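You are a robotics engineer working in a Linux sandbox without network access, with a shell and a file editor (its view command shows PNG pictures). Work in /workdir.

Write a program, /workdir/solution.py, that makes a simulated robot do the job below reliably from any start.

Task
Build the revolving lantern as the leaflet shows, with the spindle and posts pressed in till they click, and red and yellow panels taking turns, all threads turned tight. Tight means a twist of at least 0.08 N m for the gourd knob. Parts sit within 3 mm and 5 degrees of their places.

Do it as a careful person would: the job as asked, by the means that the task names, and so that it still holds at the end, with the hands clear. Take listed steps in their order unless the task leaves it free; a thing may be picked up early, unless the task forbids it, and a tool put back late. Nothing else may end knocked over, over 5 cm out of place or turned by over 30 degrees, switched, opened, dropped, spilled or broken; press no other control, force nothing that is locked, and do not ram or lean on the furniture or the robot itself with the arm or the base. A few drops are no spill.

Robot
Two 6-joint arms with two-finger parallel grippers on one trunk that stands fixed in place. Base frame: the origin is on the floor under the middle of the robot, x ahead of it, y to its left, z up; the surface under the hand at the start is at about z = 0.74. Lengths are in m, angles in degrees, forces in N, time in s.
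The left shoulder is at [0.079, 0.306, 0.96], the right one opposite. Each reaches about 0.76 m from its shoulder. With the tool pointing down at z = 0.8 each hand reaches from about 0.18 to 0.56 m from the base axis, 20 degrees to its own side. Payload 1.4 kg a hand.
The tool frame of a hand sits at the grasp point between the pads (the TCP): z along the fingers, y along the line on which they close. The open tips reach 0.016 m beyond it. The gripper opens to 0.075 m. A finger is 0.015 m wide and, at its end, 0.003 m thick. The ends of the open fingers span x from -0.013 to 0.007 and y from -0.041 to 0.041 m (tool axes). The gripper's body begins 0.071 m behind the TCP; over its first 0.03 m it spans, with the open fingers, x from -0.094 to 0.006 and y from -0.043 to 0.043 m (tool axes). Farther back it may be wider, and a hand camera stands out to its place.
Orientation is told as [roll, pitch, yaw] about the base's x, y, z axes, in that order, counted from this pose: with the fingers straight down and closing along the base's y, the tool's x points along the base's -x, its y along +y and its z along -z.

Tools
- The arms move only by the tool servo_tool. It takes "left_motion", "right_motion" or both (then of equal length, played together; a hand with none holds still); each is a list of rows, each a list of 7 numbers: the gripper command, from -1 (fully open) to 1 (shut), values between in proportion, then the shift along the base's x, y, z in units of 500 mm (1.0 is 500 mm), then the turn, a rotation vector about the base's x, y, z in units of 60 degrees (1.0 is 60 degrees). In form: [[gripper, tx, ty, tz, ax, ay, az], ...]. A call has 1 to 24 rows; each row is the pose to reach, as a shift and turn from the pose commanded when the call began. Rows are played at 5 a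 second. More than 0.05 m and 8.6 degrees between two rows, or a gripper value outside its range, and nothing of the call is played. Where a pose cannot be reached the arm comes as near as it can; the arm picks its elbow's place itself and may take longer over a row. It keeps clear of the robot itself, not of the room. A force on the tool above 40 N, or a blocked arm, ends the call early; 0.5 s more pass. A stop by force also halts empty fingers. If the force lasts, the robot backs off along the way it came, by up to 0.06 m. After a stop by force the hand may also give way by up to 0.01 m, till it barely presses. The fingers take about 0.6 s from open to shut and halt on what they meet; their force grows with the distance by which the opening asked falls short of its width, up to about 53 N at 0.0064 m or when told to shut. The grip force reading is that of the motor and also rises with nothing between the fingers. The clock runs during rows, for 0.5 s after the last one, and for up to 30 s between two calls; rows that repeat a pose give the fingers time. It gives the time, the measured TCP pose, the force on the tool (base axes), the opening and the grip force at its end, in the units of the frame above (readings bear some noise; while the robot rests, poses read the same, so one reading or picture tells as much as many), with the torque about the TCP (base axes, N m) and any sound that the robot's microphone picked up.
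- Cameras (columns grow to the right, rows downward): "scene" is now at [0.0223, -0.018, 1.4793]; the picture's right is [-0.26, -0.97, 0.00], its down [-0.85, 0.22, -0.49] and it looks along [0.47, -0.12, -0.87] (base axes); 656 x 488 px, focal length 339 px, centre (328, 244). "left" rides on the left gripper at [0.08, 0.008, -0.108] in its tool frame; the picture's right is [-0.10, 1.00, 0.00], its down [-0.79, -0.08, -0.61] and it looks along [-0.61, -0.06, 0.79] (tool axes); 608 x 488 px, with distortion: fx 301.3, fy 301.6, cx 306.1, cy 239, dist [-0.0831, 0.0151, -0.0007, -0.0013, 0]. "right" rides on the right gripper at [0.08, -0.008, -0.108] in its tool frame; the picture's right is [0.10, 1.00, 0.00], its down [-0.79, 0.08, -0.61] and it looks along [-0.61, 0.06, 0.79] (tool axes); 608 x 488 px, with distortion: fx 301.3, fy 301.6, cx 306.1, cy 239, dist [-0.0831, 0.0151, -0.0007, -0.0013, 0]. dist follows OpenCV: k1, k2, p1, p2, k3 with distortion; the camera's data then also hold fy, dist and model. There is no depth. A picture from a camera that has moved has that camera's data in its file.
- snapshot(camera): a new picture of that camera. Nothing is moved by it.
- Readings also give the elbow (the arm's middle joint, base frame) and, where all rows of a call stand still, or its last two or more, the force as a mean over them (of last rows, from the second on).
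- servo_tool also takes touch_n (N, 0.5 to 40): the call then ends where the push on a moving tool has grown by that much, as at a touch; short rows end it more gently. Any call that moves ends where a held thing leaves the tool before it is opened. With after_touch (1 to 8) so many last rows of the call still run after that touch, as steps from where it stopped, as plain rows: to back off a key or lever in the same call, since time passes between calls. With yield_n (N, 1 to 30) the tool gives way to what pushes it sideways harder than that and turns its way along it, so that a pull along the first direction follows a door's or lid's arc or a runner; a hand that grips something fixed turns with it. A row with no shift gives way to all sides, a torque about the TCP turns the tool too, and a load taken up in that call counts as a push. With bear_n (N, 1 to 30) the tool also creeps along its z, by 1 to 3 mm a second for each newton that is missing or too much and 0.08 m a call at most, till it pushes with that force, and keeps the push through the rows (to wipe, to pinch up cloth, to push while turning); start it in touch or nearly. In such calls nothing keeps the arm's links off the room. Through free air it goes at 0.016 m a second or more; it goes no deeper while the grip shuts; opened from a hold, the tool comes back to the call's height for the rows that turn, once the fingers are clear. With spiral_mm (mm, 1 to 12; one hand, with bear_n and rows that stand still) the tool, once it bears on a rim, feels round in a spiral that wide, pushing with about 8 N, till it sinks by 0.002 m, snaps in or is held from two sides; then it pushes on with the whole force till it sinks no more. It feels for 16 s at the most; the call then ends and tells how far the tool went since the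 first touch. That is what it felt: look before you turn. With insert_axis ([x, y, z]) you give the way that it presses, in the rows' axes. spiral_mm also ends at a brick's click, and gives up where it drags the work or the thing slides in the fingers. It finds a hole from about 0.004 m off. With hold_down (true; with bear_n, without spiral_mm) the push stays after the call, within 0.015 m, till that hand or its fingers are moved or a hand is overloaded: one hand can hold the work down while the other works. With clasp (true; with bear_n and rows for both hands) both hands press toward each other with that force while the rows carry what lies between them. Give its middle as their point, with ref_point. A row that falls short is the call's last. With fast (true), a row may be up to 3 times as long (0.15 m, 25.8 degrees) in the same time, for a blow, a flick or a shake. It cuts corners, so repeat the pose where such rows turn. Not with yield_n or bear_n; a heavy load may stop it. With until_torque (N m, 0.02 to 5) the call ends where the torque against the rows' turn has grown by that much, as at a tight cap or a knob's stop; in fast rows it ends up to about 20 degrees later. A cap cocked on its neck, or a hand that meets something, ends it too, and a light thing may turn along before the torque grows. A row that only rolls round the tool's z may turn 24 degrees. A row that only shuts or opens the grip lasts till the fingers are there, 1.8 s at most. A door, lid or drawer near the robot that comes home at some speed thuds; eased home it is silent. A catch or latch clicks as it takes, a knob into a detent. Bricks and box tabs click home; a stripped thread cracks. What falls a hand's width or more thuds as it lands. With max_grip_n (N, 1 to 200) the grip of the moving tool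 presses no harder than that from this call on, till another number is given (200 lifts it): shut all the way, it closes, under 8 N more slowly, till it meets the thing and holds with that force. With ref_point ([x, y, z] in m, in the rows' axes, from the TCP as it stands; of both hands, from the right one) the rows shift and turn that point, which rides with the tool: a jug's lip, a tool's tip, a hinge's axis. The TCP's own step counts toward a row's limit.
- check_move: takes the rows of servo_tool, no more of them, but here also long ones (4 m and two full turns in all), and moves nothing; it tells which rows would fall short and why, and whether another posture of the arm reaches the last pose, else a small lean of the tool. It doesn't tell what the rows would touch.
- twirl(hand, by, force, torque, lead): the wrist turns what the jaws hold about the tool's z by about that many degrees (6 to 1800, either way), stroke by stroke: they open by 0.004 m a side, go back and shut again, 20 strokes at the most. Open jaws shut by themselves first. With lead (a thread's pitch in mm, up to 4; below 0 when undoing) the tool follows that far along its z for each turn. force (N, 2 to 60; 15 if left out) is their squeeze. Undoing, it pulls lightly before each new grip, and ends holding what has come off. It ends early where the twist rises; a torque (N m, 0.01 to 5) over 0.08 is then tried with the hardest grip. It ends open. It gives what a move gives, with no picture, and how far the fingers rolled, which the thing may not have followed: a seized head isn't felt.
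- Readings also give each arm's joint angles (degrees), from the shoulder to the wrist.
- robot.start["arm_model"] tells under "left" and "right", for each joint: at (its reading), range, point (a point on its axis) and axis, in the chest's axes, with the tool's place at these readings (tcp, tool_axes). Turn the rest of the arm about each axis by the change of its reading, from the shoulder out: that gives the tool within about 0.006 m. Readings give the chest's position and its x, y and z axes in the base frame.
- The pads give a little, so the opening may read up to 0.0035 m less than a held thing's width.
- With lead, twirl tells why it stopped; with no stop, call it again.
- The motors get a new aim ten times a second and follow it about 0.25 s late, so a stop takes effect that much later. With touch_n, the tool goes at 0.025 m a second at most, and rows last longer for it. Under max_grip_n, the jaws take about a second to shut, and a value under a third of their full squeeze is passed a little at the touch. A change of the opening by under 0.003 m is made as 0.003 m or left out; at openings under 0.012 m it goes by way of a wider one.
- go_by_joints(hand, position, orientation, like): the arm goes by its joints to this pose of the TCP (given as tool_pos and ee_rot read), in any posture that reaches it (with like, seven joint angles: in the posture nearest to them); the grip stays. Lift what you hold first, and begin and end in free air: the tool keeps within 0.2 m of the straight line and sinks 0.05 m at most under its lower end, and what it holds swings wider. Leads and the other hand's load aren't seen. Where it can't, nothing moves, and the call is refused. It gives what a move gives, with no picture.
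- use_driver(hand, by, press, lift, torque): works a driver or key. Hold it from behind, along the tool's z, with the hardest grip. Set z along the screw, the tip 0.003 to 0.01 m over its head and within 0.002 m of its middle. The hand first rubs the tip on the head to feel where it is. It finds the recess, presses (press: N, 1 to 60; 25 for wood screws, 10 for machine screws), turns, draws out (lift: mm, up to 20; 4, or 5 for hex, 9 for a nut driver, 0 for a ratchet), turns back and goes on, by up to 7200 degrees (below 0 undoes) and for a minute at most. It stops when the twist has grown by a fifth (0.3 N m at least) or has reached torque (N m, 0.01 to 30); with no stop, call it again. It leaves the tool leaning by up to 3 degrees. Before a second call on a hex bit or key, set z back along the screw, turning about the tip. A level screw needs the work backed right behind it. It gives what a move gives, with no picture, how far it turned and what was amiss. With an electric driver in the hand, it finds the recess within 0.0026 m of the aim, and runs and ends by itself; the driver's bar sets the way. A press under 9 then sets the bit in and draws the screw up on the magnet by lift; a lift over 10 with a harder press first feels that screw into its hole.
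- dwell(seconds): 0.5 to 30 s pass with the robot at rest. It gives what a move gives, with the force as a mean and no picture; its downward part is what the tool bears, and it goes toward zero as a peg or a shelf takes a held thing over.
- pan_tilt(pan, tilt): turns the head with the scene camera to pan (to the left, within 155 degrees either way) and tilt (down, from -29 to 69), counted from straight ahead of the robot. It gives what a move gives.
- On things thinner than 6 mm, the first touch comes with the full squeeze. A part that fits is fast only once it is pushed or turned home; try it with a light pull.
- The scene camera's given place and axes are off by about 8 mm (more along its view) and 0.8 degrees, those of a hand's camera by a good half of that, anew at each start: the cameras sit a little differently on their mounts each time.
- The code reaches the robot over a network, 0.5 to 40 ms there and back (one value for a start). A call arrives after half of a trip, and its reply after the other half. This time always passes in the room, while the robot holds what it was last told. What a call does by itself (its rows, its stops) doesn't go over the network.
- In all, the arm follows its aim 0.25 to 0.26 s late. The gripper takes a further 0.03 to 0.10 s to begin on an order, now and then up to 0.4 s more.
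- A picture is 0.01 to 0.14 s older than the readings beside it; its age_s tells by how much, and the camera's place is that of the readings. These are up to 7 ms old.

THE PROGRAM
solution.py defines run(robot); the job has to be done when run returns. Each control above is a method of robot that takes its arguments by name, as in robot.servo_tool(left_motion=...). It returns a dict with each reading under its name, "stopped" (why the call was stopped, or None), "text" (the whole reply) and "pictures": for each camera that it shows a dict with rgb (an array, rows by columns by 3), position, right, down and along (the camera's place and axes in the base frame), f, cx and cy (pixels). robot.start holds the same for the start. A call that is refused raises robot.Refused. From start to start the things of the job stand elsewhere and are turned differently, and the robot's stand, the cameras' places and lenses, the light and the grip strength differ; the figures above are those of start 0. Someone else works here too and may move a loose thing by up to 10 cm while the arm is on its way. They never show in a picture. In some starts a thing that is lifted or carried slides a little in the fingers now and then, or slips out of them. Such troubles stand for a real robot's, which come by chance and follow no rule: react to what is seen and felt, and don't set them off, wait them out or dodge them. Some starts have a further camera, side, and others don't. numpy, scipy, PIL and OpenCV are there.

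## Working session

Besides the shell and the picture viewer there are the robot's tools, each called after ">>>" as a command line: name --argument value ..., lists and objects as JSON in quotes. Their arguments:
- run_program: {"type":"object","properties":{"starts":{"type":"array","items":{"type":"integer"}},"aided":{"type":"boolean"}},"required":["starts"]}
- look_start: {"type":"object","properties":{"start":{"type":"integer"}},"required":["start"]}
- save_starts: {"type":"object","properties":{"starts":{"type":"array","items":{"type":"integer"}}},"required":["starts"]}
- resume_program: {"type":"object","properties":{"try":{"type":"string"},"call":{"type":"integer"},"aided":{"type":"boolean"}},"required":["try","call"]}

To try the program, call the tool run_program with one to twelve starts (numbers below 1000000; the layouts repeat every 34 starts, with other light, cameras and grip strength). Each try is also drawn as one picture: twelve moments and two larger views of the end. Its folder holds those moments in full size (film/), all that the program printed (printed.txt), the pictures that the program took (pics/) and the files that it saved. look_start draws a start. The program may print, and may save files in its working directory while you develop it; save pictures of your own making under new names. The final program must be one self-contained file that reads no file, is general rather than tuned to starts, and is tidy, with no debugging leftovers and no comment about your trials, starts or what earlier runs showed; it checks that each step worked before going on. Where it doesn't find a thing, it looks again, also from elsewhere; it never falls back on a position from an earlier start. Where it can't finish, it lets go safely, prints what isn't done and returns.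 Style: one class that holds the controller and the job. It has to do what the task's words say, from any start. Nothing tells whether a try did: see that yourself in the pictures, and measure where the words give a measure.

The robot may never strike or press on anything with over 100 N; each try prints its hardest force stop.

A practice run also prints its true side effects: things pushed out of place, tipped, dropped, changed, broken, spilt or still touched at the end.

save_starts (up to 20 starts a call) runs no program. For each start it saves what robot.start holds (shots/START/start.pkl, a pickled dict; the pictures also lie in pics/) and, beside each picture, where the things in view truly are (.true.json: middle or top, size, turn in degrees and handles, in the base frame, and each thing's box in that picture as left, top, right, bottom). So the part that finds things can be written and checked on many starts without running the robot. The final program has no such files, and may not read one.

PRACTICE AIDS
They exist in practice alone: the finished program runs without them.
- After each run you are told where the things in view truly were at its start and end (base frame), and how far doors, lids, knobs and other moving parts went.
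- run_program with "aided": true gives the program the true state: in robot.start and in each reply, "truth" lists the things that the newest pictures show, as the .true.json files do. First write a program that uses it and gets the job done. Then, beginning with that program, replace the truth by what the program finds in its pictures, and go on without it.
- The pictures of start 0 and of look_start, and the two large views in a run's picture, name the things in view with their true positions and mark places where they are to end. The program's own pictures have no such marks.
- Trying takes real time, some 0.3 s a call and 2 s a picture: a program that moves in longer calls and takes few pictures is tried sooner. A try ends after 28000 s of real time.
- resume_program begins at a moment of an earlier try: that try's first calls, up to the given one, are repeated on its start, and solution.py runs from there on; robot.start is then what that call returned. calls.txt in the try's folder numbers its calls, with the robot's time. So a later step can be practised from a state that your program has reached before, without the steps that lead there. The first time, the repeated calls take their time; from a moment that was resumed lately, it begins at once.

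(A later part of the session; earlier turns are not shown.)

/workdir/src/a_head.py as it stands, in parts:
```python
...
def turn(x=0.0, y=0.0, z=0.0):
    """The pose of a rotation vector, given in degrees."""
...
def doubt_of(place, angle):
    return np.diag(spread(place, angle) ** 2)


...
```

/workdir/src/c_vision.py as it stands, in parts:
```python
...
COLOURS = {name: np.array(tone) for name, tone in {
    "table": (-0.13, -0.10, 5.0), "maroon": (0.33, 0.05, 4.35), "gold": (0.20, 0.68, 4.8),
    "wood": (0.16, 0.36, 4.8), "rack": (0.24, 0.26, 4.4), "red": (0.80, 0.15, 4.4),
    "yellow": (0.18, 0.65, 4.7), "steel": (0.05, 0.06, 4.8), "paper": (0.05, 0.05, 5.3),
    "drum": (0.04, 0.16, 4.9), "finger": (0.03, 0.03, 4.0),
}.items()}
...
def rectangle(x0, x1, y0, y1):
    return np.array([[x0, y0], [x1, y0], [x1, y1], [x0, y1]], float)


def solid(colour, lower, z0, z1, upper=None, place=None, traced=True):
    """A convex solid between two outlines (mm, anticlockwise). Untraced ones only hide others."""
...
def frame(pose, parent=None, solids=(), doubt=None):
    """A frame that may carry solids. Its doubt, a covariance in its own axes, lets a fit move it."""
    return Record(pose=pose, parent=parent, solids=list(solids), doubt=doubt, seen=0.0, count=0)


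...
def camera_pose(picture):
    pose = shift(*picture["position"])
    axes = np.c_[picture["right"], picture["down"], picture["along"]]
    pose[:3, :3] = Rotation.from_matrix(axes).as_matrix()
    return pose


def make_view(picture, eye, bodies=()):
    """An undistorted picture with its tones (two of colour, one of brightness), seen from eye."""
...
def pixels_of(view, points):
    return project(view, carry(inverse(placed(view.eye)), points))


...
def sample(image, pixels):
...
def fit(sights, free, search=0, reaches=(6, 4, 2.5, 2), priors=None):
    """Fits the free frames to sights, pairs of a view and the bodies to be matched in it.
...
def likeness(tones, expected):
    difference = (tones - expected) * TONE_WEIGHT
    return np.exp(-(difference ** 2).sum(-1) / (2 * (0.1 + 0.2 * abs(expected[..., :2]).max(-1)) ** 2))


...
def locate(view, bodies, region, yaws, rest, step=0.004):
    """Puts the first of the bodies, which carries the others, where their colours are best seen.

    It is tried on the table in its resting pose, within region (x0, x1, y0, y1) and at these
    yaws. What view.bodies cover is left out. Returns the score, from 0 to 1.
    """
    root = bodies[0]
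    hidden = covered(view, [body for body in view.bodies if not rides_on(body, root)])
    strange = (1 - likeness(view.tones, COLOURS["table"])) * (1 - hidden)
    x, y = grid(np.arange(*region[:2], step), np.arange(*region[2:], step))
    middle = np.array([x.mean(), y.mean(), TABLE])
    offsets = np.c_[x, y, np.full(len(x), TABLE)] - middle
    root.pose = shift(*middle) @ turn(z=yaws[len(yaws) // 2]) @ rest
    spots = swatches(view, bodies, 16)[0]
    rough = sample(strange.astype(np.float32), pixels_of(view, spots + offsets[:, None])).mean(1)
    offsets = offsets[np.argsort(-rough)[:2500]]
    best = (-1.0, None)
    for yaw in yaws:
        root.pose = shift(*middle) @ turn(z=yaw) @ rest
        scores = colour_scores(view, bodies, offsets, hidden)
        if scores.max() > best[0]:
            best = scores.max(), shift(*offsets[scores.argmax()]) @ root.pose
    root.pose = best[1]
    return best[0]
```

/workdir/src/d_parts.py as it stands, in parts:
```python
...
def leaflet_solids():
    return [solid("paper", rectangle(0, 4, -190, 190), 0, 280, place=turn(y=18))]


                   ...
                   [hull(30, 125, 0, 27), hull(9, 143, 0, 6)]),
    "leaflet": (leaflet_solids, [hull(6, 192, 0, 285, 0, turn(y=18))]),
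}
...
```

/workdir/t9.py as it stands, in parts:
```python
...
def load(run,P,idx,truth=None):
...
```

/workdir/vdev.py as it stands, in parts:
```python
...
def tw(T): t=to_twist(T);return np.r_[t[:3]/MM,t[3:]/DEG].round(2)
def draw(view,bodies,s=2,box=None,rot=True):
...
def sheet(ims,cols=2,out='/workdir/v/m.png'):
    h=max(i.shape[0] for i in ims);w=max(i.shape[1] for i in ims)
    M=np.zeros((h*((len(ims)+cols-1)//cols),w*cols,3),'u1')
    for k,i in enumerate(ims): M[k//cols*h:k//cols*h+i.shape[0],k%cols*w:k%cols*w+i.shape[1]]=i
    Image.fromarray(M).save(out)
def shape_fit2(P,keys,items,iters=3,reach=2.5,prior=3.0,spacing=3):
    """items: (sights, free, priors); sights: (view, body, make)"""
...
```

View /workdir/v/m.png

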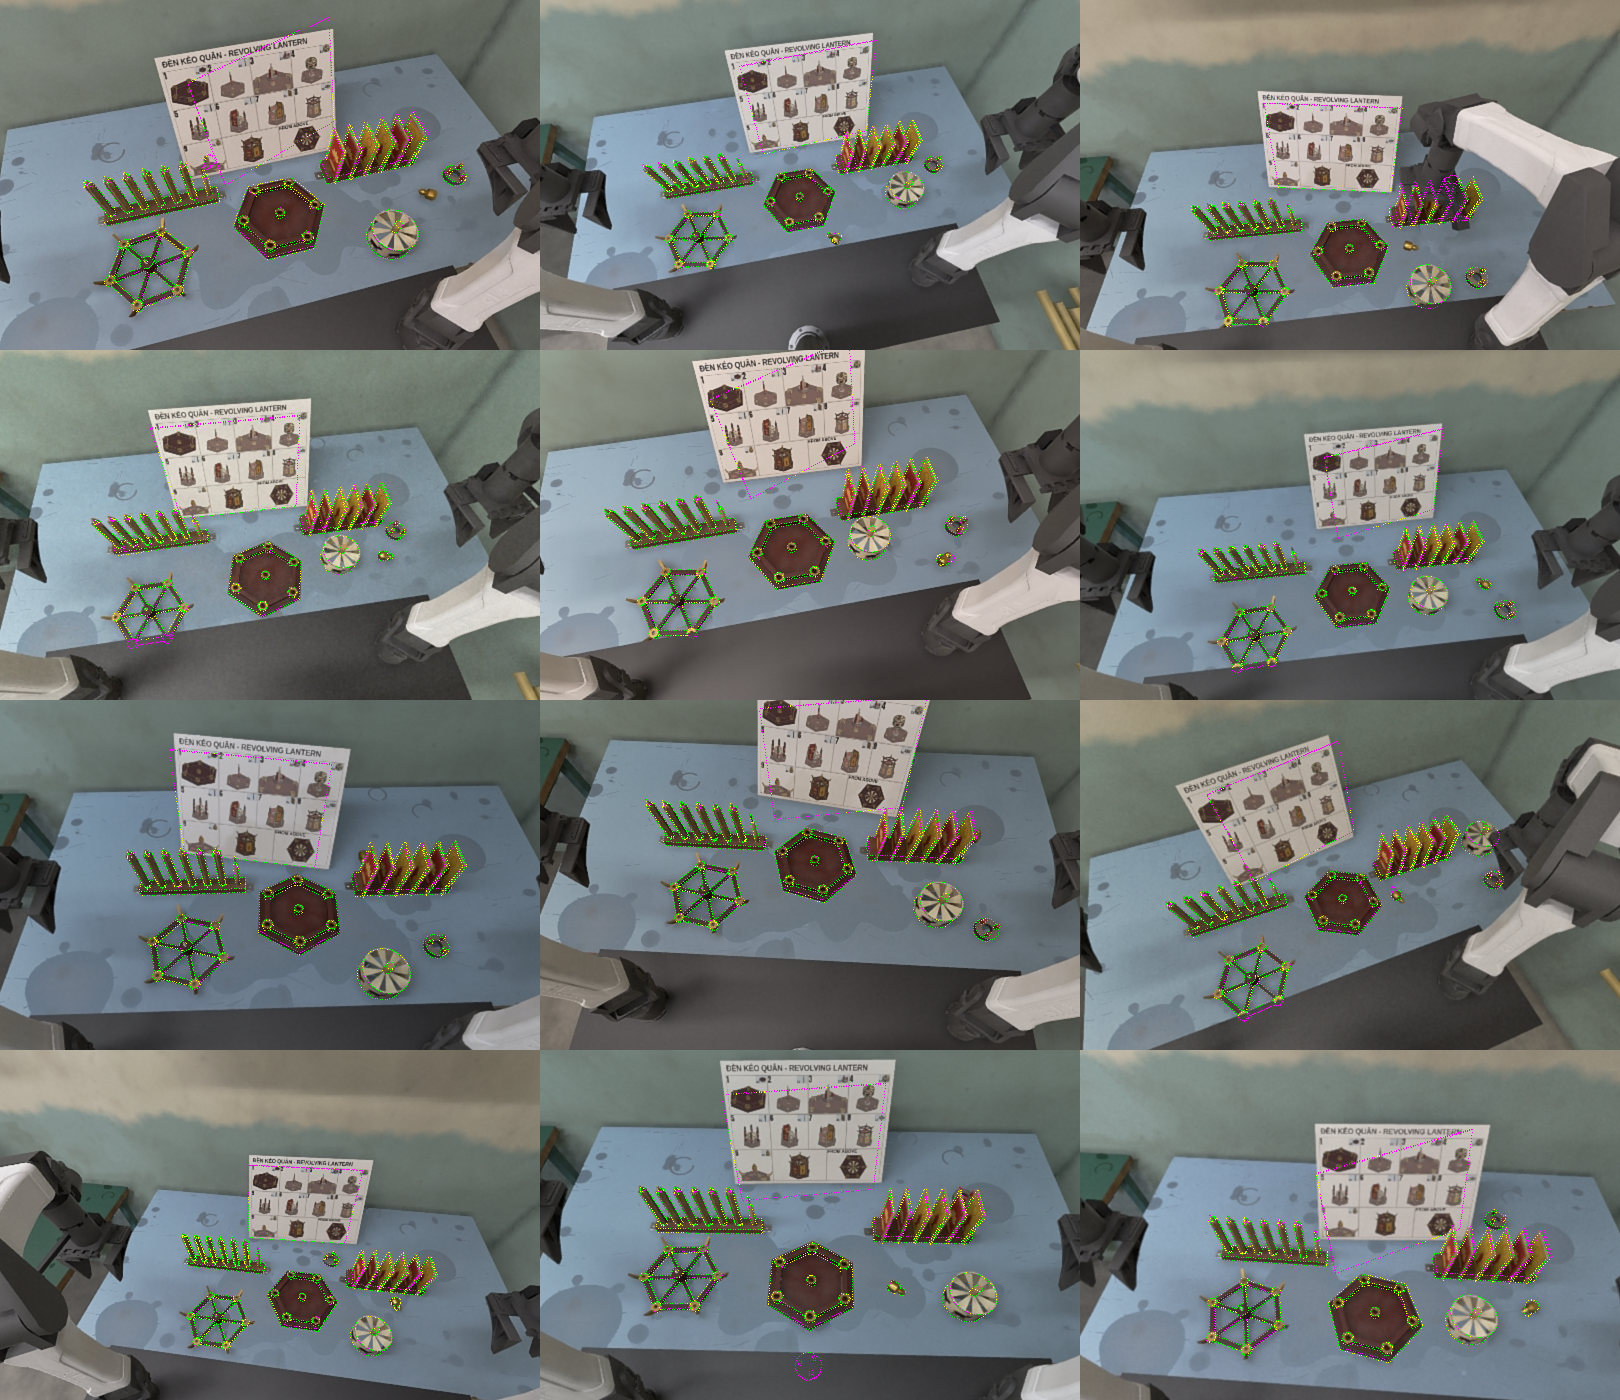

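```bash
cd /workdir; python - <<'E'
import re
s=open('src/c_vision.py').read()
s=s.replace('''    strange = (1 - likeness(view.tones, COLOURS["table"])) * (1 - hidden)
''','''    colours = {part.colour for body in bodies for part in body.solids}
    alike = np.max([likeness(view.tones, COLOURS[colour]) for colour in colours], 0) * (1 - hidden)
''').replace("sample(strange.astype","sample(alike.astype")
open('src/c_vision.py','w').write(s)
s=open('src/d_parts.py').read()
s=s.replace("rectangle(0, 4, -190, 190), 0, 280","rectangle(0, 3, -215, 215), 0, 305")
open('src/d_parts.py','w').write(s)
E
python t14.py "[0,1,3,5,8,9,10,12,14,21,24,26,30,33]" | cut -c1-20,120-; cat > t15.py <<'E'
from vdev import *
A=pickle.load(open('/tmp/allv.pkl','rb'))
mk=lambda P:[solid("paper", rectangle(0, 3, -P['w'], P['w']), P['z'], P['h'], place=turn(y=P['a']))]
P=dict(w=215,h=305,a=18,z=0);items=[]
for v,K in A:
    oth=[b for n,b in K.items() if n not in('leaflet','ring','knob')];fr=[b for b in oth if b.parent is None]
    fit([(v,oth)],[v.eye]+fr,reaches=(3,2));print(tw(v.eye.pose)[2],end=' ')
    L=K['leaflet'];L.doubt=doubt_of([20,20,.05],[.02,.02,8]);fit([(v,[L])],[L],search=20,reaches=(12,10,8))
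    items.append(([(v,L,mk)],[L],[L.pose.copy()]))
for r in(12,8,5,3):P=shape_fit2(P,['w','h','a'],items,3,r,prior=10)
sheet([draw(v,[K['leaflet']],1,(130,0,530,260),False) for v,K in A[:12]],4)
E
python t15.py
```

```text
0 1.8s base 0.62/0.89,7) leafl 0.48/0.18(586,-167) ring 0.45/0.88(-13,11) knob 0.52/1.00(355,-542)
1 1.7s base 0.73/0.9-9,2) leafl 0.50/0.27(559,-131) ring 0.46/0.85(-10,1) knob 0.38/0.57(197,-145)
3 1.7s base 0.69/0.8,10) leafl 0.50/0.19(568,-20) ring 0.46/0.74(-6,9) knob 0.41/1.00(317,-397)
5 1.7s base 0.69/0.917) leafl 0.50/0.17(608,-93) ring 0.47/0.75(10,17) knob 0.48/0.35(266,-403)
8 1.8s base 0.77/0.8(-3,-5) leafl 0.51/0.29(626,-167) ring 0.52/0.82(0,-8) knob 0.44/1.00(330,-469)
9 1.8s base 0.64/0.8,4) leafl 0.40/0.16(625,9) ring 0.55/0.87(23,4) knob 0.22/0.60(604,-284)
10 1.7s base 0.64/0.-9,14) leafl 0.43/0.03(631,-81) ring 0.52/0.91(-10,15) knob 0.12/0.88(555,-450)
12 1.8s base 0.58/0.4,2) leafl 0.53/0.26(616,-75) ring 0.36/0.69(12,4) knob 0.46/0.53(359,-317)
14 1.8s base 0.68/0.-3) leafl 0.50/0.21(696,-46) ring 0.46/0.82(9,-1) knob 0.46/0.77(458,-357)
21 1.7s base 0.75/0.-12) leafl 0.49/0.11(688,-15) ring 0.34/0.04(-458,506) knob 0.50/0.95(361,-187)
24 1.8s base 0.74/0.(-14,10) leafl 0.51/0.15(581,-102) ring 0.42/0.92(-21,14) knob 0.49/0.62(399,-423)
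26 1.8s base 0.69/0.,6) leafl 0.49/0.18(624,113) ring 0.38/0.07(-441,565) knob 0.49/0.39(293,-372)
30 1.8s base 0.68/0.11) leafl 0.40/0.08(666,143) ring 0.34/0.05(-431,321) knob 0.41/0.95(424,-366)
33 1.9s base 0.75/0.90(-12,0) leafl 0.42/0.13(647,183) ring 0.53/0.90(-13,1) knob 0.13/0.17(563,-275)
1491.25 1475.07 1464.02 1470.61 1476.29 1476.78 1478.72 1476.06 1484.73 1468.49 1490.5 1490.52 1497.12 1479.28 rms 1.136 n 1398 w=211.24(0.33) h=302.21(0.64) a=27.82(0.62)
rms 0.616 n 1969 w=211.71(0.32) h=303.10(0.31) a=29.84(0.58)
rms 0.398 n 1882 w=211.61(0.33) h=303.16(0.33) a=29.61(0.61)
rms 0.295 n 1769 w=211.57(0.34) h=303.11(0.35) a=29.56(0.64)
```

View /workdir/v/m.png

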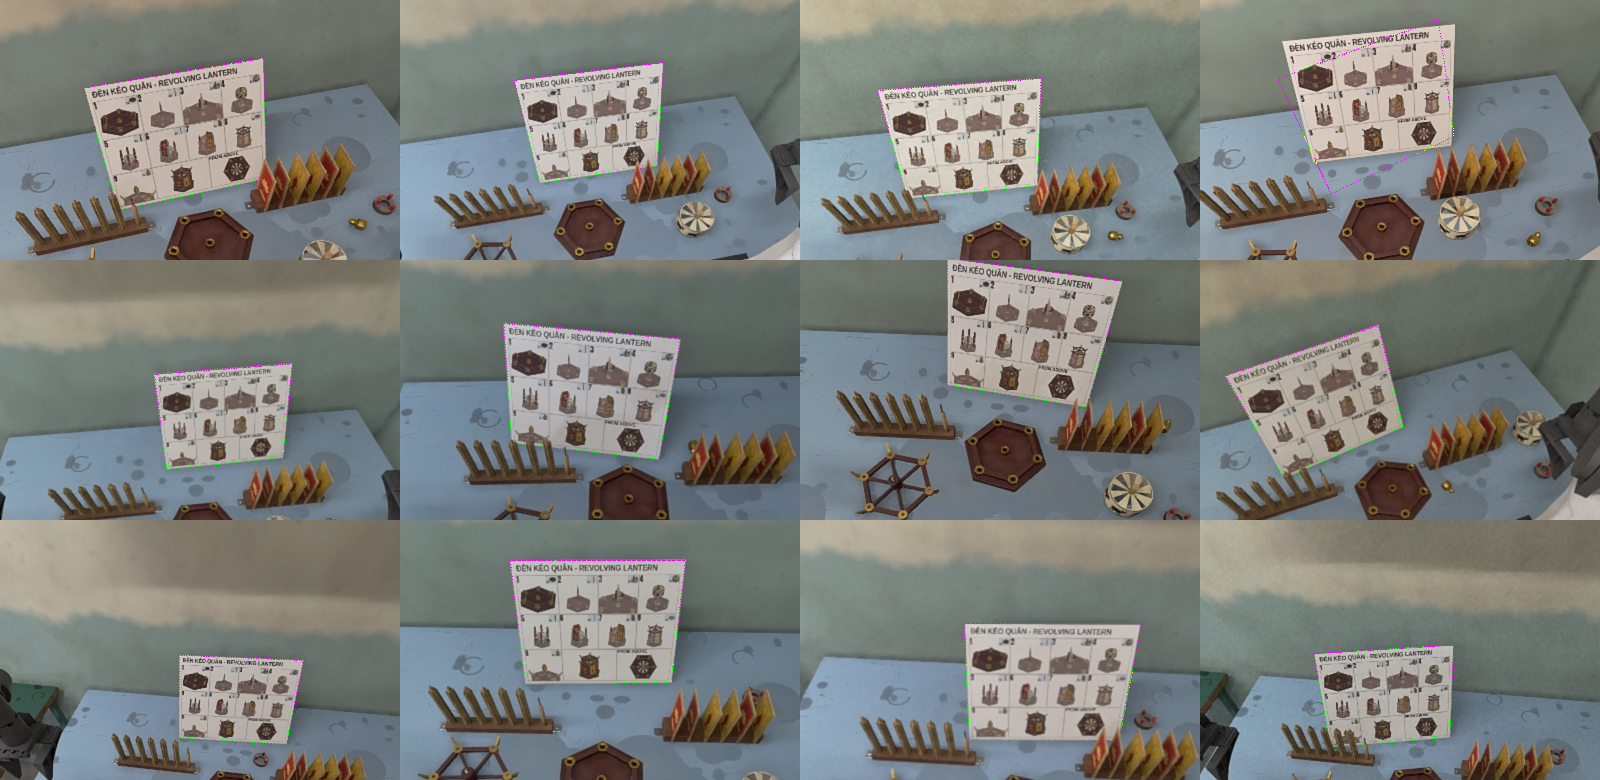

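```bash
cd /workdir; sed -i 's/rectangle(0, 3, -215, 215), 0, 305, place=turn(y=18)/rectangle(0, 3, -211.6, 211.6), 0, 303, place=turn(y=30)/; s/hull(6, 192, 0, 285, 0, turn(y=18))/hull(5, 214, 0, 306, 0, turn(y=30))/' src/d_parts.py; cat > t16.py <<'E'
from vdev import *
ims=[]
for s,c in ((1001,'side'),(1003,'side'),(1003,'scene'),(1008,'side')):
    d=pickle.load(open(f'shots/{s}/start.pkl','rb'));p=d['pictures'][c]
    v=make_view(p,frame(camera_pose(p)));im=v.rgb.astype('u1').copy();print(p['position'],p['right'],p.keys())
    for z,col in((.9,(255,0,0)),(.86,(0,255,0))):
        q=pixels_of(v,np.array([[-.05,-.38,z],[.15,-.38,z],[.15,.38,z],[-.05,.38,z]]))
        cv2.polylines(im,[q.astype('i4')],True,col,1)
    ims.append(im)
sheet(ims,2)
E
python t16.py
```

```text
[0.51  3.023 2.229] [-0.999  0.049  0.   ] dict_keys(['position', 'right', 'down', 'along', 'f', 'cx', 'cy', 'fy', 'dist', 'model', 'age_s', 'rgb'])
[0.127 3.423 1.739] [-0.996 -0.088  0.   ] dict_keys(['position', 'right', 'down', 'along', 'f', 'cx', 'cy', 'fy', 'dist', 'model', 'age_s', 'rgb'])
[0.014 0.005 1.471] [ 0.077 -0.997  0.   ] dict_keys(['position', 'right', 'down', 'along', 'f', 'cx', 'cy', 'age_s', 'rgb'])
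[0.027 3.266 1.896] [-0.995 -0.104  0.   ] dict_keys(['position', 'right', 'down', 'along', 'f', 'cx', 'cy', 'fy', 'dist', 'model', 'age_s', 'rgb'])
```

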